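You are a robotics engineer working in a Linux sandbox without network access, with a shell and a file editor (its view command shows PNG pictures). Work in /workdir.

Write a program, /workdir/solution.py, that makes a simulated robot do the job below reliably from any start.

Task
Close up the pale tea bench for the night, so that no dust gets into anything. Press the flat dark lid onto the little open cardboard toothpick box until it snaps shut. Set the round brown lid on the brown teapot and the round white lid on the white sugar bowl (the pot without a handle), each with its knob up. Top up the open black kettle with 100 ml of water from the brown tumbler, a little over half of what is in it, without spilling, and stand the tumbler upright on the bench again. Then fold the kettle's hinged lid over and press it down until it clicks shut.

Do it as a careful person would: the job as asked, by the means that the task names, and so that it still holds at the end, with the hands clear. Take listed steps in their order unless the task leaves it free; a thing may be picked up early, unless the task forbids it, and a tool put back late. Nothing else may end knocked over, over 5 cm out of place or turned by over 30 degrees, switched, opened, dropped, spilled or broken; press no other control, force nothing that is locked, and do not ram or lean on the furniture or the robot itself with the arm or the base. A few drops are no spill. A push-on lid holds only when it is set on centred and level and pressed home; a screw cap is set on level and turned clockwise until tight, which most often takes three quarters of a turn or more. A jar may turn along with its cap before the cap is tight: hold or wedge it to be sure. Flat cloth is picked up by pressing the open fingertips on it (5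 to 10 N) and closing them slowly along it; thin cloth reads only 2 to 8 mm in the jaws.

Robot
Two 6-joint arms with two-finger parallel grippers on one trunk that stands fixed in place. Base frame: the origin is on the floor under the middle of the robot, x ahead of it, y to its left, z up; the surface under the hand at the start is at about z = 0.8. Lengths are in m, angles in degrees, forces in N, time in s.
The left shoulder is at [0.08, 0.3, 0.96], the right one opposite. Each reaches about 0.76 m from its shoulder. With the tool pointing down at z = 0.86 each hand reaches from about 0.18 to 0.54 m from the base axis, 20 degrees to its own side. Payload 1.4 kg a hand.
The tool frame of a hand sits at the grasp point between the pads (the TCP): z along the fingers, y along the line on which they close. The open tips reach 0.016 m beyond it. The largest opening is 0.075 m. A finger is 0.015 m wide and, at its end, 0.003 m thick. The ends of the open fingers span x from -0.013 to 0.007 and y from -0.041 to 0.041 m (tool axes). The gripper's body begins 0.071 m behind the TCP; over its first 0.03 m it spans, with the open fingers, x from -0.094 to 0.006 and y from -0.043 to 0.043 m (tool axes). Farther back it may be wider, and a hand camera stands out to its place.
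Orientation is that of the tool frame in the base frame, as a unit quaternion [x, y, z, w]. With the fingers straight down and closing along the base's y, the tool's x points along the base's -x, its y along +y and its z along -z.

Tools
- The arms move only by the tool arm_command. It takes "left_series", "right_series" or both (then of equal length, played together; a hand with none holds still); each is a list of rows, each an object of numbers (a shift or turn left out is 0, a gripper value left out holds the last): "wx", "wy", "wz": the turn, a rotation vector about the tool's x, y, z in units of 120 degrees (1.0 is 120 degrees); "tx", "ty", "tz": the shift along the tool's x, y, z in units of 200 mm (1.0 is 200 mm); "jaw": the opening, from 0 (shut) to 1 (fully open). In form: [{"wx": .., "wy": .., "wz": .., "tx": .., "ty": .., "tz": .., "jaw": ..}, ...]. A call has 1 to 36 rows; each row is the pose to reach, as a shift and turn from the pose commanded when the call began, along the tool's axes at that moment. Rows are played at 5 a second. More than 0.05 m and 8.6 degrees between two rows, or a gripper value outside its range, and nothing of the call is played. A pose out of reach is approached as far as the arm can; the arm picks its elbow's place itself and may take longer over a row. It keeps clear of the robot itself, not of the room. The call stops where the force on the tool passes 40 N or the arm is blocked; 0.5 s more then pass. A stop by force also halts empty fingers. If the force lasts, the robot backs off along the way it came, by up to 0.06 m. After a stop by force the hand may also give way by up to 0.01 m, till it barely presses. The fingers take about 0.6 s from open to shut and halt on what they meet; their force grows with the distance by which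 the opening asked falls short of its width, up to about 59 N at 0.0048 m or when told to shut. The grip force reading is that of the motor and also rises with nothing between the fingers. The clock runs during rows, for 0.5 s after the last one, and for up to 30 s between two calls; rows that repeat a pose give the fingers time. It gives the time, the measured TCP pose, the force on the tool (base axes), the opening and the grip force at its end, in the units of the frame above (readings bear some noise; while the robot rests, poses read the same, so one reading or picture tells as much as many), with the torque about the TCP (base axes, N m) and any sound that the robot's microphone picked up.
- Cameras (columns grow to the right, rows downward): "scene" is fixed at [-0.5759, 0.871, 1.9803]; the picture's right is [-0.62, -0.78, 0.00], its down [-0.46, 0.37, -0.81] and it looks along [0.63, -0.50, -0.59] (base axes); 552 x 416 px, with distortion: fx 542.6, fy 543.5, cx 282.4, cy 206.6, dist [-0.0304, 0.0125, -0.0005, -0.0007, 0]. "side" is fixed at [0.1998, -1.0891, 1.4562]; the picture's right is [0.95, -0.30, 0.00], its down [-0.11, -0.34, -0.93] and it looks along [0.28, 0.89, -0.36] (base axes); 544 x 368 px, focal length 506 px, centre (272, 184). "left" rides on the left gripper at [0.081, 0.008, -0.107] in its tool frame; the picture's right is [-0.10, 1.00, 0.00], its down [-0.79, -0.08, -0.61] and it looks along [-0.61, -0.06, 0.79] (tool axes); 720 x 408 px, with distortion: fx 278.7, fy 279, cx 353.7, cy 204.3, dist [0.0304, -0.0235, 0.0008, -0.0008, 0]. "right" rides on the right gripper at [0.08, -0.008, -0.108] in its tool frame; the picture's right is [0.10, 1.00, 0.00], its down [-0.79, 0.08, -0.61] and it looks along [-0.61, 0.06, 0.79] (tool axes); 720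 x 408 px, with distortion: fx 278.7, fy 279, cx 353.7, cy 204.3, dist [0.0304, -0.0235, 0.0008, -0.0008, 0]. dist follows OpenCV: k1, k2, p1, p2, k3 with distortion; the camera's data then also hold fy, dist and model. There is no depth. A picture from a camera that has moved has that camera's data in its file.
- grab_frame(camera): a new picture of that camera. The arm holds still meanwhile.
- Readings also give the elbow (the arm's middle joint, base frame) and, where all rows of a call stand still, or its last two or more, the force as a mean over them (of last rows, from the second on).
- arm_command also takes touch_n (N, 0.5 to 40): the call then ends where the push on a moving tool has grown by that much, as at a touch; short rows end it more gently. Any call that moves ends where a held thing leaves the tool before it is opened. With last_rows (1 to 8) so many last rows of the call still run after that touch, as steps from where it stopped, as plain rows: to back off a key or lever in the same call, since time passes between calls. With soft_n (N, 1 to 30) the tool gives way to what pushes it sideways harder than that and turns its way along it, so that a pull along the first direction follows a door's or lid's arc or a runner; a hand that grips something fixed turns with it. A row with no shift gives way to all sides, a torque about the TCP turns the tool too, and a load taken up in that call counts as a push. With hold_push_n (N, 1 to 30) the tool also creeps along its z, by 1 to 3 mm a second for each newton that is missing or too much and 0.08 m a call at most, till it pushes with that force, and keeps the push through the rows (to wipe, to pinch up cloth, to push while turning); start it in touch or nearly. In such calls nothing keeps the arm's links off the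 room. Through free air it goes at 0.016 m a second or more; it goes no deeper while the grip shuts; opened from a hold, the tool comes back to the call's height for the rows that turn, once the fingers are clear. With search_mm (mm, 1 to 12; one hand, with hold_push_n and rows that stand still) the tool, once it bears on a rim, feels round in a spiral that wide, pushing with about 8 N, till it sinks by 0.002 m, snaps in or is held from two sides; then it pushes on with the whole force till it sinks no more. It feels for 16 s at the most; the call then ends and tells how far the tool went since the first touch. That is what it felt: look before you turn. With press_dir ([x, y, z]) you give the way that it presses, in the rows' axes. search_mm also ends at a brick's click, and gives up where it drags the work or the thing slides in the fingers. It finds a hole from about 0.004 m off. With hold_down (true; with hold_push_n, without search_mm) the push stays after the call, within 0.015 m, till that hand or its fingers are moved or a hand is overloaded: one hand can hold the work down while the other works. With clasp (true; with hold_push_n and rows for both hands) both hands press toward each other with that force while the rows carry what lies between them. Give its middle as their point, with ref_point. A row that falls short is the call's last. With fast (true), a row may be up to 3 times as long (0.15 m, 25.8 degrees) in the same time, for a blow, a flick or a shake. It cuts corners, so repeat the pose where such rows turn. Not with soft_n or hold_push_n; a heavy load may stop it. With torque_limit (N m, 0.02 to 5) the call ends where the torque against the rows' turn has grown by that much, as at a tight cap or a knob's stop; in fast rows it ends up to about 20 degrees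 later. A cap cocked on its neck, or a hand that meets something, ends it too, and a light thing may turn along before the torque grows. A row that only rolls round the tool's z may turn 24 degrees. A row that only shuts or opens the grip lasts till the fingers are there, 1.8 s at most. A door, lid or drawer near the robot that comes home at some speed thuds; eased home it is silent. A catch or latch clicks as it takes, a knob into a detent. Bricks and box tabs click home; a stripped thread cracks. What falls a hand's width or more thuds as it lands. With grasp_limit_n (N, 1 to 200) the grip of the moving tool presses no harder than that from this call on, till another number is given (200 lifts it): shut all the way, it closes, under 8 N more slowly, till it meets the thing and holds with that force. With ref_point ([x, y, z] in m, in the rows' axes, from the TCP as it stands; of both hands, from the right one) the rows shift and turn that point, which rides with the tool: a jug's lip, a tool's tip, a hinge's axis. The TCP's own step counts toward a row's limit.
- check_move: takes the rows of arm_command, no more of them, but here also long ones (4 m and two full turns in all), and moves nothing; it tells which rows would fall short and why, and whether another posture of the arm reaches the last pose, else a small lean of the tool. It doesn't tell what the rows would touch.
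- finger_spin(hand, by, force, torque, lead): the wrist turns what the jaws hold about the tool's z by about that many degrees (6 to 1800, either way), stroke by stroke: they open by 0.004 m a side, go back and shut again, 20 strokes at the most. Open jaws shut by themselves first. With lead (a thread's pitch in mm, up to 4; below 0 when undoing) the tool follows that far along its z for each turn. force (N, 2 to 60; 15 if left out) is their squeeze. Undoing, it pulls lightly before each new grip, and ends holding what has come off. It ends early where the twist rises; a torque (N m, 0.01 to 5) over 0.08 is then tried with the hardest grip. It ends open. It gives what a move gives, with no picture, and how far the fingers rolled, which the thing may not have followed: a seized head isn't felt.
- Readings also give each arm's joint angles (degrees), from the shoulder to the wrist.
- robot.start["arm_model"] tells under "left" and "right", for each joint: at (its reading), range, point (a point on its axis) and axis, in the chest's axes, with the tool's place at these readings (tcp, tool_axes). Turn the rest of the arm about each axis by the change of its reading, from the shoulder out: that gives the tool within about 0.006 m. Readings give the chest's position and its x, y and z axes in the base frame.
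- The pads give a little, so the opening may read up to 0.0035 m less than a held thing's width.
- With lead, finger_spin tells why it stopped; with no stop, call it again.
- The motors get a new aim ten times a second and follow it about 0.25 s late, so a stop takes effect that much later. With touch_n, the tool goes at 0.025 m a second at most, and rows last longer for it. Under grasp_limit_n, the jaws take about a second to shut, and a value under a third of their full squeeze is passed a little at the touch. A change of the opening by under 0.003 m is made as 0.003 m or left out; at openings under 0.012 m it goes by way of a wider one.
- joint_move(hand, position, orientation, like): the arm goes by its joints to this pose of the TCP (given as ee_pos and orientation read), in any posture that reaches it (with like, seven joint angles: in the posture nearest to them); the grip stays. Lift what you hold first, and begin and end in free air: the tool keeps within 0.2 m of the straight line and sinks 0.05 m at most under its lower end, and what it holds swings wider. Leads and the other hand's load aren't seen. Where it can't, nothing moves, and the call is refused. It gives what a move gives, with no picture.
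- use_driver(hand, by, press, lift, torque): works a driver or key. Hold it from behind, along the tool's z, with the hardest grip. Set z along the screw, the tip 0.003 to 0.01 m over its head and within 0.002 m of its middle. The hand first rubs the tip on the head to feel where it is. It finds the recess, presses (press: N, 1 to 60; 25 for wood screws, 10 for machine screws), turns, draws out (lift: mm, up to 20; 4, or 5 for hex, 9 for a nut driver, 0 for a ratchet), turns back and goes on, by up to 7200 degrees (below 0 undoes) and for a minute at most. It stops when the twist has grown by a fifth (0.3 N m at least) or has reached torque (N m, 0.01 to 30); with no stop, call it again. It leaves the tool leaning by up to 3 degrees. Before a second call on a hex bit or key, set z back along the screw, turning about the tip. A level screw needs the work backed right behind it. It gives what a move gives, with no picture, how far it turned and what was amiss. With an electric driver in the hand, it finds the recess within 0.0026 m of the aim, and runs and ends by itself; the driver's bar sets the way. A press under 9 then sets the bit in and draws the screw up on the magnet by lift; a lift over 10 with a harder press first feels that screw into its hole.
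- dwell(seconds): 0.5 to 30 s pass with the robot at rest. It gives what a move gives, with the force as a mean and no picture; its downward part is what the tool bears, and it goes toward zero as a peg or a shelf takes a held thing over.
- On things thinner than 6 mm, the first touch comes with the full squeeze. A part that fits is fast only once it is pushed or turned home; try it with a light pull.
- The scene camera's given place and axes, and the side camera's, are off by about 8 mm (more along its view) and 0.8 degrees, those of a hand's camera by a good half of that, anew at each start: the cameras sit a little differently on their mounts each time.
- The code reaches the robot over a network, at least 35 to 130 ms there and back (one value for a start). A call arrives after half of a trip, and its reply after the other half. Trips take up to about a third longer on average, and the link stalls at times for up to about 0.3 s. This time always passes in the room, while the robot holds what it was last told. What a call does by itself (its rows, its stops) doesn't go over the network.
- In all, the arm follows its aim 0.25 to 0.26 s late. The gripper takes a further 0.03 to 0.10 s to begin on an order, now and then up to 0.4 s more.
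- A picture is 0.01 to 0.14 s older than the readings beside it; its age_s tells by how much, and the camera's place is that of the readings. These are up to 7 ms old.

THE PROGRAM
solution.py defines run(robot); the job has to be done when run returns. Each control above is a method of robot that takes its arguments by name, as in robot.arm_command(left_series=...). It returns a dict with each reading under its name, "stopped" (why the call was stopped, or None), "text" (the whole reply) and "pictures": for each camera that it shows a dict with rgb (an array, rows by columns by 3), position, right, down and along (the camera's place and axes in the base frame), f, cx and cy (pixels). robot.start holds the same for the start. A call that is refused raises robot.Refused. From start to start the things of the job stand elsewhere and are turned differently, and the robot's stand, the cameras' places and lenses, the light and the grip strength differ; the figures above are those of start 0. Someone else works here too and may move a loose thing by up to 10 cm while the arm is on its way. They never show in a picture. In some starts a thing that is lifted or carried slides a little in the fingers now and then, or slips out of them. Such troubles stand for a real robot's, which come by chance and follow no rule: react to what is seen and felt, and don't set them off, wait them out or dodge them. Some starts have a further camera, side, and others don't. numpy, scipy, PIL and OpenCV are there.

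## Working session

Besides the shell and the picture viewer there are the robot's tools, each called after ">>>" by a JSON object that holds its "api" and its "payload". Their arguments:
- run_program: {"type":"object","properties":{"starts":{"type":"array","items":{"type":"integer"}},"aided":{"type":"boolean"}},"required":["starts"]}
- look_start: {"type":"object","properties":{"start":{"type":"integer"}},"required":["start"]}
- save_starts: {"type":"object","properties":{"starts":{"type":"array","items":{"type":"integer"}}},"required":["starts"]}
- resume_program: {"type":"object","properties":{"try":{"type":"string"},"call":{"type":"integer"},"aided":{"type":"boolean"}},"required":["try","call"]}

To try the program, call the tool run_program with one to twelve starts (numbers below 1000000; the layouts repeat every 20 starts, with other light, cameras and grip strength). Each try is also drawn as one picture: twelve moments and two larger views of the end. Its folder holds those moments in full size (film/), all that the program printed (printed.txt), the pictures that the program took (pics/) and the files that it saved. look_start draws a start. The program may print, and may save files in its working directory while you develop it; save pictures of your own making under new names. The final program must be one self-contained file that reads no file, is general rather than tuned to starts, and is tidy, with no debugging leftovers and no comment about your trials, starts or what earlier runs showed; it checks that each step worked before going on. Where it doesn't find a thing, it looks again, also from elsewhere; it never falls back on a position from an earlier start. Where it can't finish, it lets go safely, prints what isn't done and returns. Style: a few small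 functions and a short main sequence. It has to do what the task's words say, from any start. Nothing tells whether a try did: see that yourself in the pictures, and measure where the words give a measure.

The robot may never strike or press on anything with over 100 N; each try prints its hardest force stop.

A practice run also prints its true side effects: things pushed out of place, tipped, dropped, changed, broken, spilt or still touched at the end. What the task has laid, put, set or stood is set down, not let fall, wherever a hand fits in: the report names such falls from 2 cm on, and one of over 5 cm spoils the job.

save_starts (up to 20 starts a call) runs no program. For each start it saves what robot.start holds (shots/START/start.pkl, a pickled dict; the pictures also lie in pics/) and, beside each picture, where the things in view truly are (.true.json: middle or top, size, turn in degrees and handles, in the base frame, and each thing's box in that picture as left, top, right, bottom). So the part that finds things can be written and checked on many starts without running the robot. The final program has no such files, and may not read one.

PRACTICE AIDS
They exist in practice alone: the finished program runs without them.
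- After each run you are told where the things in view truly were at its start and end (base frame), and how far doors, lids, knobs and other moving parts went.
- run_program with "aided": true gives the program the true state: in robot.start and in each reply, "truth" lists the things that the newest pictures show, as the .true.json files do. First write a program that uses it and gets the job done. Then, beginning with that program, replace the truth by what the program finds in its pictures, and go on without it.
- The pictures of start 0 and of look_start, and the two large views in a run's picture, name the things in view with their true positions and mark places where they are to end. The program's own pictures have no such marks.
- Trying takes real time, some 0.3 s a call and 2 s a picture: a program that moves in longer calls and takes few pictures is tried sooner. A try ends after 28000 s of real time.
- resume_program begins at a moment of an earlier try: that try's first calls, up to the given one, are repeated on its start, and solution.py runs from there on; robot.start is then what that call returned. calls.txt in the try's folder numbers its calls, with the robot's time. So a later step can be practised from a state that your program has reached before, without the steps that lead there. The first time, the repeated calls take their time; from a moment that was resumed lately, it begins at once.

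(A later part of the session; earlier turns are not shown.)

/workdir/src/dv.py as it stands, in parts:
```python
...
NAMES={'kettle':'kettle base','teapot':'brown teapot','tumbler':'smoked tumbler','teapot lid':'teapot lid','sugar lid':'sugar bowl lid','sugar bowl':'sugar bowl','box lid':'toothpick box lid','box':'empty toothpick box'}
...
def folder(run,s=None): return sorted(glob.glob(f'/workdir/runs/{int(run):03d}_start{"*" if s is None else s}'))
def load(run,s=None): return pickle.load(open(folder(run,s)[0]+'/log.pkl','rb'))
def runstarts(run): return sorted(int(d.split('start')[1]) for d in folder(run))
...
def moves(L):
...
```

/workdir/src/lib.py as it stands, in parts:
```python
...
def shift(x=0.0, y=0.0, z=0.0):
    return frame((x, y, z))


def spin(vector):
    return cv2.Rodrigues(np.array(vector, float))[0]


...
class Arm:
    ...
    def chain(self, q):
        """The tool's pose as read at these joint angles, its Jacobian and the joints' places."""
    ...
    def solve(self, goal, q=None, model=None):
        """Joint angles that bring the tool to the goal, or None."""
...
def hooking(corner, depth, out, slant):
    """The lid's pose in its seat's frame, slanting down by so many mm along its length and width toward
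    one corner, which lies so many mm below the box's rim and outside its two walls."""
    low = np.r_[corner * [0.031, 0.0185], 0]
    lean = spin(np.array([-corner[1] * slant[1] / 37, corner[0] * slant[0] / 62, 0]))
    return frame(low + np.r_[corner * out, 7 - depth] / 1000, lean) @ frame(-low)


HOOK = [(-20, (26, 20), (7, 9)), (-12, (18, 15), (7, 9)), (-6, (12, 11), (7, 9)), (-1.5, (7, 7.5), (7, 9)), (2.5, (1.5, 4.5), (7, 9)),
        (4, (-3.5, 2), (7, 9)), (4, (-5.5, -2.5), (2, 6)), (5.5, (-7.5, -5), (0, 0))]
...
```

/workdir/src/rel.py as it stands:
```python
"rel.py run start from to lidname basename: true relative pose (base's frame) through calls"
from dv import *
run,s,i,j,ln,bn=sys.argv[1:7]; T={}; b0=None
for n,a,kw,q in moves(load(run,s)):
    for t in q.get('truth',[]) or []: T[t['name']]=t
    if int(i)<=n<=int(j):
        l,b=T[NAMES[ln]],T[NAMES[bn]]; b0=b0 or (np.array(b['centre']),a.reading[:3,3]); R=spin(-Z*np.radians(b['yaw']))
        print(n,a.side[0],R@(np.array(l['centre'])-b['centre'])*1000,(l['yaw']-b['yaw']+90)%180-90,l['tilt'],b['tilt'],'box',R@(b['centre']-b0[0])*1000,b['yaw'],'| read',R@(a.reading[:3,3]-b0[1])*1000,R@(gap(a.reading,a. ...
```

View /workdir/view/a.png

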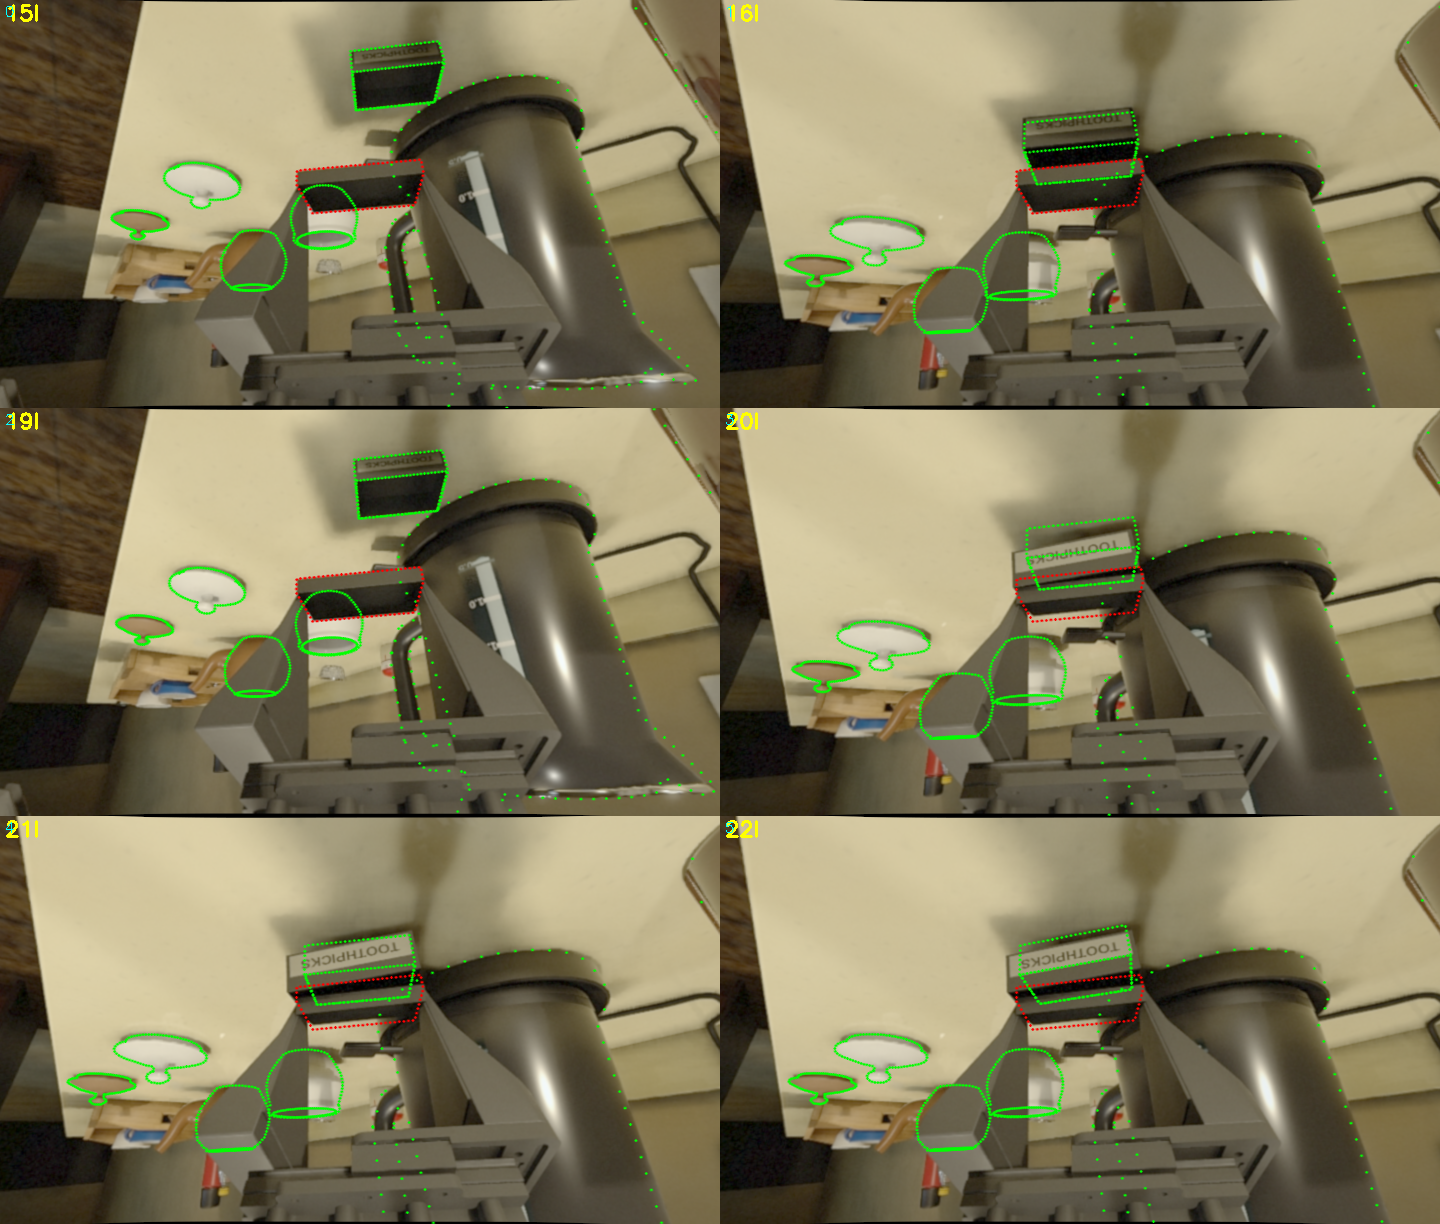

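```bash
cd /workdir/src; export OMP_NUM_THREADS=1; python3 rel.py 47 44 57 108 "box lid" box; cat t55.py; echo; python3 rel.py 47 43 58 67 "box lid" box
```

```text
58 l [-24.4 -19.4  43. ] 0.0 15 0 box [0. 0. 0.] -134.0 | read [0. 0. 0.] [ 0.6 -1.3 -4.1] [ 1.2 -0.2  1.6] []
59 l [-20.8 -15.9  36. ] 0.0 16 0 box [0. 0. 0.] -134.0 | read [ 5.   4.4 -7.1] [ 2.5 -2.6 -4.8] [-1.8 -0.6  0.7] []
60 l [-13.  -13.9  30. ] 0.0 16 0 box [0. 0. 0.] -134.0 | read [ 12.9   6.9 -13.1] [ 2.5 -2.  -5. ] [-1.8 -0.3  1.4] []
61 l [ -7.3 -11.2  25. ] 0.0 15 0 box [0. 0. 0.] -134.0 | read [ 18.3   9.3 -18. ] [ 2.  -0.4 -5. ] [-0.6 -1.4  2. ] []
62 l [-2.2 -6.3 21. ] 0.0 15 0 box [0. 0. 0.] -134.0 | read [ 23.8  14.2 -22.3] [ 1.3 -0.7 -4.6] [-0.9 -0.4  2.4] []
63 l [-0.1 -4.2 20. ] -1.0 15 0 box [ 1.4 -0.   0. ] -133.0 | read [ 27.4  15.5 -23.5] [ 1.2  0.7 -0.4] [-2.9  0.9  0.4] []
64 l [ 0.7  0.7 18. ] 0.0 10 0 box [4.3 2.8 0. ] -134.0 | read [ 31.4  23.6 -23.9] [-1.2  2.2  2.5] [-0.5 -0.3 -0.1] []
65 l [-1.3  4.3 14. ] 1.0 1 1 box [5.  3.4 0. ] -134.0 | read [ 31.   29.7 -25.5] [ 2.7 -2.  -7.5] [ 1.4 -3.8  4.1] []
66 l [ 2.2  2.1 27. ] 1.0 1 0 box [4.3 4.2 0. ] -134.0 | read [ 32.7  28.6 -11.4] [-0.5  1.4  6.1] [-2.5  1.9 -1.9] []
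71 l [ 33.8 -10.5  97. ] 1.0 1 0 box [4.3 4.2 0. ] -134.0 | read [63.  15.7 58.5] [-0.7 -0.   2.3] [-2.3  4.2 -1. ] []
72 l [32.4 -9.1 96. ] 0.0 1 0 box [4.3 4.2 0. ] -134.0 | read [60.8 16.7 57. ] [-1.  -1.7 -6.9] [ 1.2 -0.2  1.6] []
73 l [ 32.3 -13.3  90. ] 1.0 1 0 box [4.3 4.2 0. ] -134.0 | read [60.8 11.7 51.2] [-0.3 -3.9 -5.4] [ 1.  -0.3  1.2] []
74 l [ 33.  -12.6  93. ] 1.0 0 0 box [4.3 4.2 0. ] -134.0 | read [61.8 13.4 54.8] [-3.1  2.7  6.2] [ 0.2  0.8 -2.2] []
79 l [-26.5 -21.5  43. ] 0.0 15 0 box [4.3 4.2 0. ] -134.0 | read [2.5 1.6 0.2] [ 0.5 -0.4 -4.4] [ 0.7 -0.   1.6] []
80 l [-20.8 -17.3  36. ] 0.0 16 0 box [4.3 4.2 0. ] -134.0 | read [ 9.5  7.6 -7.3] [ 2.2 -1.1 -5. ] [-3.  -0.   1.4] []
81 l [-12.3 -13.2  30. ] 0.0 16 0 box [4.3 4.2 0. ] -134.0 | read [ 17.4  11.  -13.2] [ 2.2 -0.7 -5.3] [-0.5 -0.5  1.7] []
82 l [-6.5 -9.1 23. ] -1.0 15 0 box [4.3 4.2 0. ] -134.0 | read [ 23.5  15.6 -19.7] [ 0.9 -1.7 -3.7] [-0.4 -0.6  1.6] []
83 l [-3. -7. 22.] 0.0 15 0 box [4.3 4.2 0. ] -134.0 | read [ 26.5  17.7 -21. ] [ 1.8 -1.4 -3.7] [-1.5 -0.3  1.5] []
84 l [-0.2 -5.7 18. ] -1.0 15 0 box [7.9 4.7 0. ] -133.0 | read [ 33.8  19.5 -25.1] [-0.1 -0.1  2.1] [-1.6  1.9 -1.2] []
85 l [ 1.4 -0.1 18. ] -2.0 10 0 box [8.  4.5 0. ] -132.0 | read [ 36.1  24.6 -23.5] [-1.3  2.5  3. ] [ 0.  -2.  -1.4] []
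86 l [-0.6  3.6 14. ] -1.0 1 1 box [8.8 8.2 0. ] -133.0 | read [ 35.8  33.1 -25.8] [ 2.6 -2.1 -6.6] [ 1.7 -3.   2.5] []
87 l [-0.6  3.6 13. ] 0.0 1 1 box [8.8 8.2 0. ] -133.0 | read [ 35.8  33.1 -26.6] [  8.9 -13.3 -17.5] [-1.5 -0.2  7.4] []
88 l [ 0.1  4.2 13. ] 0.0 1 1 box [8.8 8.2 0. ] -133.0 | read [ 36.1  33.5 -27. ] [ 12.3 -20.7 -25. ] [-1.9 -2.2  9.5] []
89 l [ 0.2  5.7 13. ] 0.0 1 1 box [8.8 8.2 0. ] -133.0 | read [ 36.4  34.2 -27.9] [ 15.6 -28.7 -31.7] [-1.3  0.5 12.1] []
90 l [ 0.2  5.7 11. ] 0.0 5 1 box [ 8.8  8.2 -1. ] -133.0 | read [ 36.4  34.5 -30.7] [ 19.4 -36.5 -36.3] [ 0.4 -0.7 12.3] []
91 l [ 0.2  5.7 10. ] 0.0 10 1 box [ 8.8  8.2 -1. ] -133.0 | read [ 36.3  34.4 -32.9] [ 23.5 -44.4 -41.1] [ 0.1 -0.5 14.7] []
92 l [-0.5  6.4  8. ] 0.0 12 0 box [8.8 8.2 0. ] -133.0 | read [ 35.7  34.1 -34. ] [ 28.1 -52.2 -46.7] [-1.1 -0.4 17. ] []
93 l [-1.1  5.7  9. ] -1.0 11 0 box [9.  9.4 0. ] -132.0 | read [ 34.2  36.4 -31.4] [ 2.1 -2.9 -2.6] [ 2.6 -3.5  0.3] []
94 l [-0.5  8.6  9. ] -4.0 14 4 box [12.7 -1.3 21. ] -129.0 | read [39.1 27.3 -9. ] [-2.1  1.8  6.2] [-0.1  0.3 -2.3] []
97 l [-0.5  8.6  9. ] -4.0 13 4 box [10.8  1.   5. ] -129.0 | read [ 37.6  29.4 -25.4] [-0.4 -2.8 -5.2] [ 0.1 -0.1  1.2] []
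98 l [-0.   7.8  8. ] -3.0 14 2 box [11.  -3.8  1. ] -130.0 | read [ 37.3  24.1 -30.6] [ 2.1 -6.5 -9. ] [ 2.2 -2.8  2.1] []
99 l [-0.5  8.6  8. ] -4.0 14 0 box [11. -4.  0.] -129.0 | read [ 37.9  23.4 -31.8] [  4.7 -13.2 -15.5] [-1.3  2.2  6.4] []
100 l [-0.   7.8  8. ] -3.0 14 0 box [10.4 -3.   0. ] -130.0 | read [ 36.9  24.6 -32.4] [  8.7 -20.7 -22.5] [0.4 0.1 7.3] []
101 l [0.1 9.2 9. ] -3.0 13 0 box [ 9.6 -3.7 -1. ] -130.0 | read [ 37.   24.8 -33.1] [ 11.9 -28.2 -29. ] [ 1.1 -0.9 10.7] []
102 l [0.9 9.9 8. ] -3.0 13 0 box [ 9.  -2.9 -1. ] -130.0 | read [ 36.1  25.6 -34. ] [ 16.4 -36.6 -35.1] [ 3.  -2.7 13.9] []
103 l [-0.4 11.4  8. ] -3.0 13 0 box [ 9.  -2.9 -1. ] -130.0 | read [ 35.7  26.3 -34.5] [ 20.3 -45.1 -41.4] [ 1.7 -0.9 15.5] []
104 l [-0.4 11.4  8. ] -3.0 13 0 box [ 8.3 -2.1 -1. ] -130.0 | read [ 35.5  26.9 -35.7] [ 24.3 -53.7 -46.7] [ 1.6 -1.8 19.1] []
105 l [-0.3 12.8  8. ] -3.0 13 0 box [ 8.3 -2.1 -1. ] -130.0 | read [ 35.5  27.3 -37.2] [ 28.1 -62.3 -51.4] [ 1.   1.2 18.2] []
106 l [-0.1 15.6  9. ] -3.0 13 1 box [ 7.6 -2.8  0. ] -130.0 | read [ 34.5  32.5 -32.9] [ 1.  -5.1 -4.3] [-0.1  1.6  1.8] []
107 l [-0.6 15.   8. ] -4.0 15 4 box [ 10.8 -11.8  21. ] -129.0 | read [ 38.7  24.4 -11.9] [-1.2  3.1  7.2] [-1.8 -0.4 -1.8] []
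"hook_on: estimate vs truth"
from dv import *
import re
for run in sys.argv[1:]:
  for s in runstarts(run):
    N=[l.split() for l in open(folder(run,s)[0]+'/notes.txt')]
    H={int(l[0]):(l[4],' '.join(N[i+1][3:5]),int(N[i+1][0])-int(l[0])) for i,l in enumerate(N) if len(l)>4 and l[3]=='hook_on' and i+1<len(N)}
    if not H: continue
    T={}; L=load(run,s); b0=None
    for n,a,kw,q in moves(L):
        for t in q.get('truth',[]) or []: T[t['name']]=t
        if NAMES['box'] not in T or NAMES['box lid'] not in T: continue
        l,b=T[NAMES['box lid']],T[NAMES['box']]; R=spin(-Z*np.radians(b['yaw']))
        if n+8 in H: b0=np.array(b['centre'])
        if n in H: print(run,s,n,H[n],R@(np.array(l['centre'])-b['centre'])*1000-[0,0,7],(l['yaw']-b['yaw']+90)%180-90,l['tilt'],b['tilt'],'slack %.1f'%(a.slack*1000),'moved',b0 is not None and R@(b['centre']-b0)*1000,'w%.0f'%(a.width*1000))
        if n>max(H): break

58 l [-24. -22.  39.] -1.0 15 0 box [0. 0. 0.] -122.0 | read [0. 0. 0.] [-1.   0.8  5.4] [ 0.7  4.4 -0.3] []
59 l [-23.9 -18.4  34. ] -1.0 16 0 box [0. 0. 0.] -122.0 | read [ 3.2  3.9 -5.3] [ 1.7  3.8 -0.1] [-1.5 -4.4  1.7] []
60 l [-13.4 -10.7  31. ] -1.0 16 0 box [0. 0. 0.] -122.0 | read [13.4 11.8 -8. ] [ 0.9  0.2 -3.8] [-0.1 -1.1  2.1] []
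61 l [ -9.8 -10.8  22. ] -1.0 15 0 box [0. 0. 0.] -122.0 | read [ 17.7  11.5 -16.5] [ 0.8 -1.6 -5.2] [-1.2 -0.4  0.8] []
62 l [ -5.3 -10.4  15. ] -1.0 15 0 box [0. 0. 0.] -122.0 | read [ 22.4  11.7 -23.6] [ 1.8  2.9 -0.1] [-0.8 -5.   0.6] []
63 l [-0.3 -7.2 18. ] -2.0 15 0 box [1.7 1.  0. ] -121.0 | read [ 29.4  16.6 -20.6] [ 1.   2.7 -1.1] [-1.2 -4.2  1. ] []
64 l [ 0.  0. 13.] 0.0 10 0 box [3.1 0.7 0. ] -122.0 | read [ 31.6  23.9 -23.8] [ 0.9  0.  -3.2] [-1.4 -4.4  0.8] []
65 l [0. 0. 8.] 0.0 1 0 box [5.4 4.6 0. ] -122.0 | read [ 34.8  29.9 -28.3] [ 1.2 -0.7 -4.3] [-0.8 -5.9  0.5] []
66 l [0. 0. 6.] 0.0 1 0 box [5.4 4.6 0. ] -122.0 | read [ 35.1  28.7 -30.9] [  0.7 -12.9 -19.5] [-1.5 -9.2  3.4] ['heard: snap']
67 l [0. 0. 7.] 0.0 1 1 box [5.4 4.6 0. ] -122.0 | read [ 35.   29.7 -28.8] [ 0.1 -1.  -2.1] [0.4 6.7 1.2] []
```

```bash
cd /workdir/src; export OMP_NUM_THREADS=1; cat > t58.py <<'EOF'
"hook_on: true z per stop vs plan, slack, result"
from dv import *
plan=[(hooking(np.array([1,1]),*st)@shift(z=.004))[2,3]*1000+3 for st in HOOK]; print(np.array(plan))
for run in sys.argv[1:]:
  for s in runstarts(run):
    try: N=[l.split() for l in open(folder(run,s)[0]+'/notes.txt')]
    except: continue
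    H={int(l[0]):(l[4],' '.join(N[i+1][3:5]),int(N[i+1][0])-int(l[0])-1) for i,l in enumerate(N) if len(l)>4 and l[3]=='hook_on' and i+1<len(N)}
    if not H: continue
    T={}; L=load(run,s); R_={}
    for n,a,kw,q in moves(L):
        for t in q.get('truth',[]) or []: T[t['name']]=t
        if NAMES['box'] not in T or NAMES['box lid'] not in T: continue
        l,b=T[NAMES['box lid']],T[NAMES['box']]; R=spin(-Z*np.radians(b['yaw']))
        R_[n]=np.r_[R@(np.array(l['centre'])-b['centre'])*1000,a.slack*1000,a.reading[2,3]*1000,l['tilt'],b['tilt']]
        if n>max(H)+8: break
    for n in H:
        M=np.array([R_[k] for k in range(n-4,n+1)]); k=H[n][2] if 'press' in H[n][1] else 0
        print(run,s,H[n],'dz',(M[:,2]-plan[-5:]).round().astype(int),'slack',M[:,3].round().astype(int),'end',M[-1,[0,1,5,6]],'sink',np.array([R_[n+j+1][4]-R_[n][4] for j in range(k) if n+j+1 in R_]))
EOF
python3 t58.py 32 36 37 43 47
```

```text
[41.8 33.8 27.8 23.3 19.3 17.8 13.9  8.5]
32 8 ('2.2', 'press True', 2) dz [ 1  0 -1  0  0] slack [-5 -4 -1 -1 -1] end [0. 0. 0. 0.] sink [-2.2 -3.6]
32 11 ('2.4', 'press True', 1) dz [1 0 0 0 0] slack [-1 -1 -2 -2 -3] end [0. 0. 0. 0.] sink [-3.]
32 13 ('1.5', 'press True', 2) dz [ 0  1 -3  0 -1] slack [-4 -4  4  3 -1] end [0. 0. 0. 0.] sink [-1.3 -2.8]
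32 15 ('2.0', 'press True', 2) dz [ 1  1 -1 -1  0] slack [-5 -5 -5  4  3] end [0. 0. 0. 0.] sink [-2.  -3.5]
32 16 ('1.5', 'press True', 2) dz [-1  2  2  1  0] slack [-2 -3 -4 -2 -2] end [0. 1. 0. 0.] sink [-2.4 -4.1]
36 0 ('2.5', 'press True', 2) dz [1 1 0 0 0] slack [4 4 4 5 3] end [0. 0. 0. 0.] sink [-2.9 -5.1]
36 2 ('1.9', 'press True', 2) dz [ 0  1 -1  0  0] slack [6 5 5 4 4] end [0.8 0.5 1.  0. ] sink [-2.3 -3.4]
36 12 ('2.4', 'press True', 2) dz [ 0  0 -2  0  0] slack [-3 -3 -2  2  1] end [0. 0. 0. 0.] sink [-1.8 -2.8]
36 17 ('2.4', 'press True', 2) dz [ 0 -1 -1 -1 -1] slack [-4 -4 -3 -2 -3] end [0. 0. 1. 0.] sink [-1.8 -2.9]
36 18 ('1.6', 'press True', 2) dz [0 2 0 1 0] slack [ 1 -5 -1 -2 -2] end [-1.   0.1  0.   0. ] sink [-1.8 -3.3]
36 19 ('2.2', 'press True', 2) dz [1 2 0 0 0] slack [-5 -6 -6 -2 -3] end [0. 0. 0. 0.] sink [-2.1 -3.4]
37 23 ('2.5', 'press True', 2) dz [-1  0 -1  0 -1] slack [-1 -1 -1 -4 -4] end [0. 0. 0. 0.] sink [-1.1 -2.8]
37 24 ('5.6', 'confirm box', 5) dz [ 1  2 -1  4  5] slack [-3 -4  4  2 -7] end [0.  1.4 1.  1. ] sink []
37 24 ('6.1', 'confirm box', 5) dz [ 1  0 -1  3  5] slack [-5 -4  4  6 -7] end [-0.   2.8  1.   1. ] sink []
37 24 ('1.8', 'press True', 2) dz [2 1 1 0 0] slack [-5 -4 -2  1 -2] end [0. 0. 0. 0.] sink [-2.2 -3.5]
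37 25 ('2.3', 'press True', 2) dz [ 1 -1 -1  1  0] slack [-2 -1 -1 -2 -3] end [0. 0. 0. 0.] sink [-2.3 -3.7]
37 26 ('4.3', 'confirm box', 6) dz [-4 -1 -2 -2  2] slack [ 1  2  3  5 -3] end [0. 0. 0. 0.] sink []
37 26 ('2.6', 'press True', 2) dz [-2  2 -3  1  1] slack [-1 -6  2 -2 -3] end [0. 0. 1. 0.] sink [-2.3 -4.1]
37 27 ('2.2', 'press True', 2) dz [-2  0 -1 -2  0] slack [ 5  3 -3  5  4] end [-0.5 -0.9  1.   0. ] sink [-1.7 -2.9]
37 28 ('2.5', 'press True', 1) dz [ 0  1 -1  0  1] slack [-3 -4 -3  0 -2] end [-0.8 -0.6  0.   0. ] sink [-3.7]
37 29 ('0.8', 'press True', 2) dz [-1  1  0 -1 -1] slack [-2 -2 -3 -2  3] end [ 0.9 -0.4  1.   0. ] sink [-1.2 -2.7]
37 30 ('1.9', 'press True', 2) dz [ 1  0  1  0 -1] slack [-3 -3 -4 -5 -5] end [0. 0. 1. 0.] sink [-1.6 -3.4]
43 31 ('12.1', 'confirm box', 6) dz [-3 -3 -2  0  8] slack [ 5  6  4  1 -9] end [ 0.9 -0.5 14.   1. ] sink []
43 31 ('12.6', 'confirm box', 7) dz [-3 -2 -2 -1  7] slack [ -2  -5  -5  -1 -11] end [ 3.5 -2.2 14.   3. ] sink []
43 31 ('12.3', 'confirm box', 5) dz [-2 -2 -2 -1  7] slack [ -5  -6  -6  -2 -12] end [ 4.1 -3.4 14.   2. ] sink []
43 31 ('6.1', 'confirm box', 5) dz [-4 -1 -1  0  2] slack [-5 -6 -7 -1 -5] end [ 5.7 -1.8 13.   1. ] sink []
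43 32 ('2.4', 'press True', 2) dz [-2 -1 -2  0 -1] slack [-2 -2 -2  1  0] end [0. 0. 1. 1.] sink [-1.5 -2.1]
43 33 ('3.0', 'press True', 2) dz [-2  1  1 -1  1] slack [-3  1  3 -2 -2] end [0. 0. 0. 0.] sink [-3.2 -4.6]
43 34 ('1.5', 'press True', 2) dz [ 0  0 -1  1  0] slack [ 0  0 -1 -2 -2] end [0. 0. 0. 0.] sink [-1.4 -2.8]
43 35 ('2.3', 'press True', 2) dz [ 0  0 -1 -1  0] slack [-5 -4 -3  4  3] end [0. 0. 0. 0.] sink [-2.1 -3.4]
43 36 ('4.0', 'confirm box', 7) dz [0 2 0 3 3] slack [-4 -5 -4 -3 -6] end [0. 1. 1. 0.] sink []
43 37 ('1.6', 'press True', 2) dz [-1  3 -2  1  0] slack [-3 -6 -5 -3 -3] end [0. 0. 2. 1.] sink [-1.5 -3.1]
43 38 ('2.6', 'press True', 2) dz [-1  2  0  0  1] slack [ 1 -5 -5 -2 -3] end [0. 0. 0. 0.] sink [-2.3 -4. ]
47 31 ('1.5', 'press True', 2) dz [ 1  0 -1  1 -1] slack [-1 -1 -1 -3 -2] end [ 0.8 -0.5  0.   0. ] sink [-0.7 -2.1]
47 36 ('1.9', 'press True', 2) dz [1 0 0 1 1] slack [-6 -5 -4 -1 -2] end [-1.  0.  1.  0.] sink [-2.4 -4.1]
47 39 ('2.4', 'press True', 2) dz [1 0 0 3 0] slack [-4 -3 -1 -1 -2] end [0. 0. 1. 0.] sink [-2.2 -3.9]
47 40 ('1.6', 'press True', 1) dz [1 3 1 0 0] slack [8 4 4 4 4] end [0. 0. 0. 0.] sink [-3.4]
47 42 ('1.5', 'press True', 2) dz [ 0 -1  0  0 -1] slack [6 6 5 5 5] end [0. 0. 1. 0.] sink [-1.7 -3.1]
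47 43 ('2.6', 'press True', 1) dz [-1 -4  0 -1 -1] slack [-5  0 -1 -3 -4] end [0. 0. 1. 0.] sink [-2.6]
47 44 ('5.2', 'confirm box', 10) dz [2 2 2 4 5] slack [-5 -5  0  2 -7] end [-1.3  4.3  1.   1. ] sink []
47 44 ('5.0', 'press False', 6) dz [0 3 0 4 5] slack [-4 -4  2  3 -7] end [-0.6  3.6  1.   1. ] sink [-0.8 -1.2 -2.1 -4.9 -7.1 -8.2]
47 45 ('2.5', 'press True', 2) dz [0 1 0 0 0] slack [-1 -1 -3 -3 -4] end [0. 0. 0. 0.] sink [-2.4 -4.1]
```

```bash
cd /workdir/src; export OMP_NUM_THREADS=1; cat > t59.py <<'EOF'
"joint-level: command minus reading, and steps"
from dv import *
run,s,i,j=sys.argv[1:5]; np.set_printoptions(precision=2); q0=None
for n,a,kw,q in moves(load(run,s)):
    if int(i)<=n<=int(j):
        qc=a.solve(a.command,a.q,lambda q:a.chain(q)[0])
        if q0 is not None: print(n,'moved',np.degrees(a.q-q0),'cmd moved',np.degrees(qc-c0),'lag',np.degrees(qc-a.q),'dz/deg',(a.chain(a.q)[1][2]*17.45).round(1))
        q0,c0=a.q,qc
EOF
python3 t59.py 47 44 59 66; python3 t59.py 47 44 80 86; python3 t59.py 37 24 55 66;  grep hook ../runs/037_start24/notes.txt
```

```text
60 moved [ 1.17 -0.06  1.86 -2.43  0.42  1.25] cmd moved [ 1.44  0.04  1.66 -2.3   0.92  1.38] lag [ 0.27  0.28  0.68 -0.49  0.64  0.29] dz/deg [-0.  -6.2 -4.8 -1.2 -1.1  0.1]
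61 moved [ 1.23  0.1   1.07 -1.63  1.25  1.24] cmd moved [ 1.26  0.42  0.72 -1.66  0.98  1.15] lag [ 0.3   0.6   0.33 -0.52  0.37  0.19] dz/deg [-0.  -6.2 -4.8 -1.3 -1.   0.1]
62 moved [ 1.21  0.5   0.62 -1.65  0.42  1.02] cmd moved [ 1.03  0.47  0.67 -1.76  0.21  0.94] lag [ 0.12  0.56  0.38 -0.63  0.16  0.11] dz/deg [-0.  -6.2 -4.8 -1.3 -1.   0.1]
63 moved [ 0.54 -0.05  0.55 -0.85  0.07  0.46] cmd moved [ 0.72 -0.87  0.8  -1.19  0.24  0.83] lag [ 0.3  -0.25  0.63 -0.97  0.33  0.48] dz/deg [-0.  -6.2 -4.8 -1.3 -1.   0.1]
64 moved [ 4.34 -0.45 -0.77  0.51  7.67  1.19] cmd moved [ 4.4  -0.38 -1.78  1.55  8.11  1.07] lag [ 0.36 -0.19 -0.38  0.07  0.76  0.36] dz/deg [-0.  -6.4 -4.9 -1.4 -0.7  0. ]
65 moved [ 4.24  4.04 -8.52 10.26  8.94  0.48] cmd moved [ 4.17  5.46 -8.36 10.58  8.59  0.47] lag [ 0.3   1.24 -0.23  0.39  0.42  0.35] dz/deg [-0.  -6.5 -4.8 -1.  -0.3 -0. ]
66 moved [ 0.13 -1.12 -2.42  4.69  0.1   0.31] cmd moved [ 0.02 -3.38 -2.1   4.28  0.01  0.01] lag [ 0.19 -1.02  0.09 -0.02  0.33  0.05] dz/deg [-0.  -6.5 -4.8 -1.  -0.3  0. ]
81 moved [ 1.32 -0.04  1.85 -2.66  0.58  1.42] cmd moved [ 1.55  0.17  1.45 -2.17  1.    1.17] lag [ 0.45  0.49  0.46 -0.53  0.75  0.15] dz/deg [-0.  -6.3 -4.9 -1.3 -1.   0.1]
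82 moved [ 1.51  0.74  0.59 -1.52  1.03  0.71] cmd moved [ 1.22  0.53  0.5  -1.27  0.89  0.76] lag [ 0.16  0.28  0.37 -0.29  0.62  0.2 ] dz/deg [-0.  -6.3 -4.8 -1.3 -1.   0.1]
83 moved [ 0.61  0.02  0.41 -0.78  0.3   0.74] cmd moved [ 0.73 -0.23  0.9  -1.46  0.37  1.07] lag [ 0.29  0.03  0.86 -0.96  0.68  0.53] dz/deg [-0.  -6.3 -4.8 -1.3 -1.   0.1]
84 moved [ 1.28 -0.04  1.2  -1.69  0.99  1.58] cmd moved [ 1.03 -0.87  1.18 -1.71  0.53  1.24] lag [ 0.04 -0.8   0.83 -0.98  0.22  0.19] dz/deg [-0.  -6.2 -4.8 -1.4 -0.9  0.1]
85 moved [ 3.64 -0.73 -0.71  0.69  6.94  0.34] cmd moved [ 3.98 -0.11 -2.12  1.99  7.5   0.3 ] lag [ 0.38 -0.17 -0.57  0.32  0.79  0.14] dz/deg [-0.  -6.4 -5.  -1.5 -0.6  0. ]
86 moved [ 4.33  4.83 -9.68 11.39  8.64  0.29] cmd moved [ 4.39  5.86 -8.94 11.05  8.6   0.49] lag [ 0.44  0.86  0.17 -0.02  0.75  0.34] dz/deg [-0.  -6.5 -4.8 -1.  -0.3 -0. ]
56 moved [ 1.26  0.49  1.27 -2.49  0.55  1.35] cmd moved [ 1.3   0.22  1.5  -2.44  0.62  1.2 ] lag [ 0.19  0.4   0.39 -0.32  0.29  0.12] dz/deg [-0.  -6.3 -4.8 -1.2 -1.1  0.1]
57 moved [ 0.99  0.06  1.24 -1.6   0.42  0.63] cmd moved [ 1.02 -0.02  1.19 -1.75  0.53  0.89] lag [ 0.22  0.32  0.34 -0.47  0.4   0.39] dz/deg [-0.  -6.3 -4.8 -1.2 -1.   0.1]
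58 moved [ 0.91  0.21  0.57 -1.43  0.35  0.97] cmd moved [ 1.03  0.12  0.96 -1.87  0.59  1.3 ] lag [ 0.34  0.22  0.72 -0.91  0.65  0.72] dz/deg [-0.  -6.3 -4.8 -1.2 -1.   0.1]
59 moved [ 1.   -0.28  1.49 -1.9   0.9   1.4 ] cmd moved [ 1.02 -1.3   1.12 -1.49  0.7   1.24] lag [ 0.36 -0.8   0.35 -0.49  0.45  0.56] dz/deg [-0.  -6.3 -4.8 -1.3 -1.   0.1]
60 moved [ 4.41 -0.41 -1.63  1.47  7.86  0.88] cmd moved [ 4.22  0.36 -2.4   2.24  7.72  0.6 ] lag [ 0.16 -0.02 -0.42  0.28  0.31  0.28] dz/deg [-0.  -6.4 -5.  -1.4 -0.7  0. ]
61 moved [ 3.8   4.44 -8.75 10.73  8.08  0.42] cmd moved [ 3.95  5.53 -8.17 10.17  8.    0.37] lag [ 0.3   1.07  0.16 -0.28  0.24  0.23] dz/deg [-0.  -6.5 -4.7 -1.  -0.3  0. ]
62 moved [ 0.09 -1.46 -1.58  3.65  0.02 -0.06] cmd moved [ 0.01 -3.35 -2.1   4.24  0.01  0.  ] lag [ 0.22 -0.82 -0.36  0.31  0.22  0.29] dz/deg [-0.  -6.5 -4.8 -0.9 -0.3  0. ]
65 moved [  6.54 -15.76   5.19   8.55   2.58   5.96] cmd moved [  6.53 -15.48   5.69   8.78   2.66   6.07] lag [ 0.22 -0.54  0.13  0.54  0.31  0.4 ] dz/deg [-0.  -5.7 -5.2 -1.  -0.3  0. ]
61 t91 p13 hook_on 5.6 [-3.5  1.1  2.1]
77 t112 p16 hook_on 6.1 [-4.2  1.6  2.8]
93 t134 p19 hook_on 1.8 [-4.   1.3 -0.8]
```

```bash
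cd /workdir/src; cat x14.py; cat x13.py; sed -n 50,60p ../runs/047_start44/calls.txt | cut -c1-150; ls ../runs/046_start31 ../runs/044_start36; grep -n "check_hold" ../runs/037_start24/notes.txt | head -3
```

```text
def experiment(robot,sc,arm):
    box=sc.things['box']; box.put(arm.pose@arm.held); laid=arm.pose
    for h in (0,.012,.02,.03):
        if h: arm.line(rise(laid,h),.3)
        arm.picture(); t=TRUTH['empty toothpick box']; print(h,t['centre'],t['tilt'])
def show(tag,arm):
    t=TRUTH['smoked tumbler']; print(tag,'t%.0f'%ROBOT.t,arm.pose[:3,3]*1000,'w%.1f'%(arm.width*1000),np.array(t['centre'])*1000,t['yaw'],t['tilt'])
def experiment(robot,sc,arm):
    cup=sc.things['tumbler']; sc.look(arm,cup)
    for i in range(N):
        try:
            if i: grasp(arm,cup,TUMBLER_GRIP,0.065,SQ,(0.09,0.055))
            else: close_on(arm,cup,TUMBLER_GRIP,0.065,SQ)
            lift(arm,cup,5.5); robot.dwell(seconds=1); w=arm.width
            arm.line(rise(arm.pose,.19),PACE)
            if abs(arm.width-w)>.0004: show('slid %d'%i,arm)
            put_back(arm)
        except Trouble as e:
            show('%d %s'%(i,str(e)[25:50]),arm); robot.dwell(seconds=1); show('   ',arm)
            if TRUTH['smoked tumbler']['tilt']>30: break
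            withdraw(arm); survey(sc,[cup])
50 77.8 s grab_frame
51 79.0 s dwell
52 83.3 s arm_command
53 84.5 s arm_command
54 84.7 s grab_frame
55 85.8 s dwell
56 86.2 s grab_frame
57 87.4 s dwell
58 91.1 s arm_command
59 92.4 s arm_command
60 93.6 s arm_command
../runs/044_start36:
calls.txt
film
film.png
log.pkl
notes.txt
pics
printed.txt
solution.py

../runs/046_start31:
calls.txt
film
film.png
log.pkl
notes.txt
pics
printed.txt
solution.py
7:53 t77 p13 check_hold True [-0.   0.1  0.1 -0.1  0.1  0.1]
10:69 t98 p16 check_hold True [ 0.1  0.1 -0.1 -0.   0.2  0. ]
13:85 t119 p19 check_hold True [ 0.1  0.1 -0.1 -0.   0.2 -0. ]
```

```bash
cd /workdir/src; export OMP_NUM_THREADS=1; python3 rel.py 47 44 450 506 "sugar lid" "sugar bowl"; python3 mv.py 47 44 111 112 113 116 120 121
```

```text
453 l [ 4.  1. 81.] -48.0 1 0 box [0. 0. 0.] 90.0 | read [0. 0. 0.] [-2.2 -1.3  9.9] [-3.  -6.   0.9] []
454 l [ 3.  2. 75.] -48.0 1 0 box [0. 0. 0.] 90.0 | read [-1.5  0.8 -5.9] [-3.  -1.4  7.6] [-1.8 -4.5  0.4] []
455 l [ 2.  1. 67.] -48.0 1 0 box [0. 0. 0.] 90.0 | read [ -2.4   0.5 -13.4] [-3.8 -0.8  4.4] [-1.9 -3.1  0.7] []
456 l [ 2.  2. 62.] -48.0 1 0 box [0. 0. 0.] 90.0 | read [ -2.3   1.1 -18.9] [-3.7 -1.4  4.2] [-0.9 -3.   0.7] []
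457 l [ 2.  2. 54.] -47.0 1 0 box [0. 0. 0.] 90.0 | read [ -3.    1.  -26.5] [-2.8 -1.5  3.1] [-2.6 -4.4  1. ] []
458 l [ 2.  1. 51.] -48.0 1 0 box [0. 0. 0.] 90.0 | read [ -1.8  -0.3 -30.3] [-1.5 -0.8 -3.8] [-1.9 -3.9  2.3] []
459 l [ 2.  1. 51.] -48.0 1 0 box [0. 0. 0.] 90.0 | read [ -1.   -0.8 -31.1] [ 0.3 -0.9 -9.1] [0.7 0.6 3.1] []
460 l [ 2.  2. 76.] -47.0 2 0 box [0. 0. 0.] 90.0 | read [-1.4  0.2 -4.9] [ 0.1 -2.7 -0.4] [ 4.3  7.3 -2.5] []
463 l [ 25.  -9. 119.] -48.0 2 0 box [0. 0. 0.] 90.0 | read [ 21.6 -10.7  37.8] [ 0.1 -3.3  0.6] [ 5.4 10.3 -5.3] []
464 l [ 25. -12. 120.] -48.0 1 0 box [0. 0. 0.] 90.0 | read [ 23.3 -13.6  39.3] [ 0.7 -2.1  8.4] [-2.8 -6.9  1. ] []
469 l [ 4.  0. 84.] -47.0 1 0 box [0. 0. 0.] 90.0 | read [-0.3 -0.7  2.7] [-1.6 -1.1  7.2] [-2.8 -4.6  1.5] []
470 l [ 4.  2. 70.] -47.0 2 0 box [0. 0. 0.] 90.0 | read [ -0.8   1.3 -10.5] [-3.2 -1.2  9.9] [-3.  -4.9  0.6] []
471 l [ 1.  3. 66.] -48.0 1 0 box [0. 0. 0.] 90.0 | read [ -3.7   2.3 -14.4] [-3.5 -1.2  9.4] [ -5.6 -10.    1.9] []
472 l [ 2.  2. 61.] -48.0 2 0 box [0. 0. 0.] 90.0 | read [ -0.9   0.3 -20.1] [-1.  -2.3  6.7] [-1.  -2.1  0. ] []
473 l [ 2.  2. 59.] -47.0 2 0 box [0. 0. 0.] 90.0 | read [ -1.1  -0.1 -22.1] [-1.5 -1.   0.4] [-1.7 -3.9  0.7] []
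474 l [ 3.  4. 52.] -48.0 2 0 box [0. 0. 0.] 90.0 | read [ -0.3   2.5 -29.7] [-1.1 -3.  -1.6] [-1.5 -1.2  1.6] []
475 l [ 1. -1. 56.] -47.0 2 0 box [0. 0. 0.] 90.0 | read [ -2.3  -2.2 -25.8] [ 0.4 -4.2 -0.8] [-2.  -4.   1.6] []
476 l [ 3.  4. 51.] -48.0 2 0 box [0. 0. 0.] 90.0 | read [  0.9   1.7 -29.1] [ 0.1 -0.6  6.4] [-4.6 -7.2  0.7] []
477 l [ 4.  3. 52.] -47.0 2 0 box [0. 0. 0.] 90.0 | read [  0.5   1.  -29.4] [-1.4 -3.7  6.5] [ 0.2  1.7 -1.2] []
478 l [ 2.  0. 51.] -47.0 2 0 box [0. 0. 0.] 90.0 | read [ -1.   -1.7 -30.3] [-0.7 -2.   3.6] [-3.7 -5.9  0.8] []
479 l [ 3.  1. 52.] -47.0 2 0 box [0. 0. 0.] 90.0 | read [ -1.6  -0.3 -29.2] [-0.5 -1.4  0.7] [-2.7 -3.8  0. ] []
480 l [ 3.  0. 50.] -47.0 2 0 box [0. 0. 0.] 90.0 | read [ -2.6  -0.6 -31.6] [ 0.5  1.9 -9.6] [5.3 5.8 0.1] []
481 l [ 3.  3. 76.] -47.0 3 0 box [0. 0. 0.] 90.0 | read [-1.   1.2 -4.7] [-1.9 -1.   1. ] [-1.9 -3.2  0. ] []
486 l [ 24. -10. 117.] -48.0 2 0 box [0. 0. 0.] 90.0 | read [ 21.3 -12.3  36.2] [ 1.4 -0.5  1.8] [-4.8 -7.   1.5] []
487 l [ 29.  -7. 117.] -47.0 3 0 box [0. 0. 0.] 90.0 | read [26.3 -9.5 35.6] [ 2.1 -1.2 12.6] [-2.9 -4.3 -1.1] []
488 l [ 25. -13. 134.] -47.0 2 0 box [0. 0. 0.] 90.0 | read [ 22.1 -14.7  52.5] [ 0.1 -0.1  3.6] [ 1.8  4.8 -2.1] []
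489 l [ 27. -10. 119.] -47.0 2 0 box [0. 0. 0.] 90.0 | read [ 23.  -11.5  37.2] [0.2 1.1 4.2] [-2.5 -3.7  1.7] []
494 l [ 4.  5. 77.] -47.0 3 0 box [0. 0. 0.] 90.0 | read [-0.4  3.7 -3.6] [-1.1 -1.5  9.2] [-3.  -6.9  1.4] []
495 l [ 2.  2. 74.] -47.0 2 0 box [0. 0. 0.] 90.0 | read [-2.4  1.1 -6.8] [-1.1 -0.9  8.2] [-3.5 -4.7  0.2] []
496 l [-0.  3. 71.] -48.0 2 0 box [0. 0. 0.] 90.0 | read [ -3.8   0.9 -10.4] [-0.3  0.8 -4.4] [ 0.1 -0.3  0.6] []
497 l [ 3.  5. 56.] -47.0 2 0 box [0. 0. 0.] 90.0 | read [ -0.5   2.8 -25. ] [ 1.2 -1.8 -2.1] [0.4 1.1 0.6] []
498 l [ 1.  3. 56.] -48.0 2 0 box [0. 0. 0.] 90.0 | read [ -3.2   1.9 -24.9] [ 1.8 -2.4  3.2] [-4.5 -7.4  1.4] []
499 l [ 1.  3. 52.] -48.0 2 0 box [0. 0. 0.] 90.0 | read [ -2.    1.2 -29.8] [ 2.1 -2.3  3.4] [1.1 2.1 0. ] []
500 l [ 2.  2. 51.] -47.0 2 0 box [0. 0. 0.] 90.0 | read [ -1.   -0.6 -30.7] [ 3.  -1.1 -2.6] [-1.8 -3.4  1.5] []
501 l [ 2. -2. 49.] -47.0 3 1 box [0. 0. 1.] 90.0 | read [ -1.5  -3.6 -32.2] [  2.8   4.3 -10. ] [-3.3 -4.8  3.7] []
502 l [ 1. -1. 49.] -47.0 3 1 box [1. 0. 1.] 90.0 | read [ -1.1  -2.6 -32.9] [  2.7  10.9 -14.9] [ 3.9  7.7 -0.9] []
503 l [ 1. -1. 49.] -48.0 3 0 box [0. 0. 1.] 90.0 | read [ -2.1  -2.8 -31.7] [ 1.   0.2 -1.2] [-1.9 -3.   1.8] []
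504 l [ 1.  0. 48.] -48.0 6 0 box [0. 0. 0.] 90.0 | read [ -1.7  -2.9 -32. ] [ 0.6  0.3 -0.9] [-1.7 -2.2  0.3] []
505 l [ 1.  0. 48.] -48.0 6 0 box [0. 0. 0.] 90.0 | read [12.7 27.  14.3] [1.4 2.1 5.4] [-2.3 -5.1  1.8] []
```

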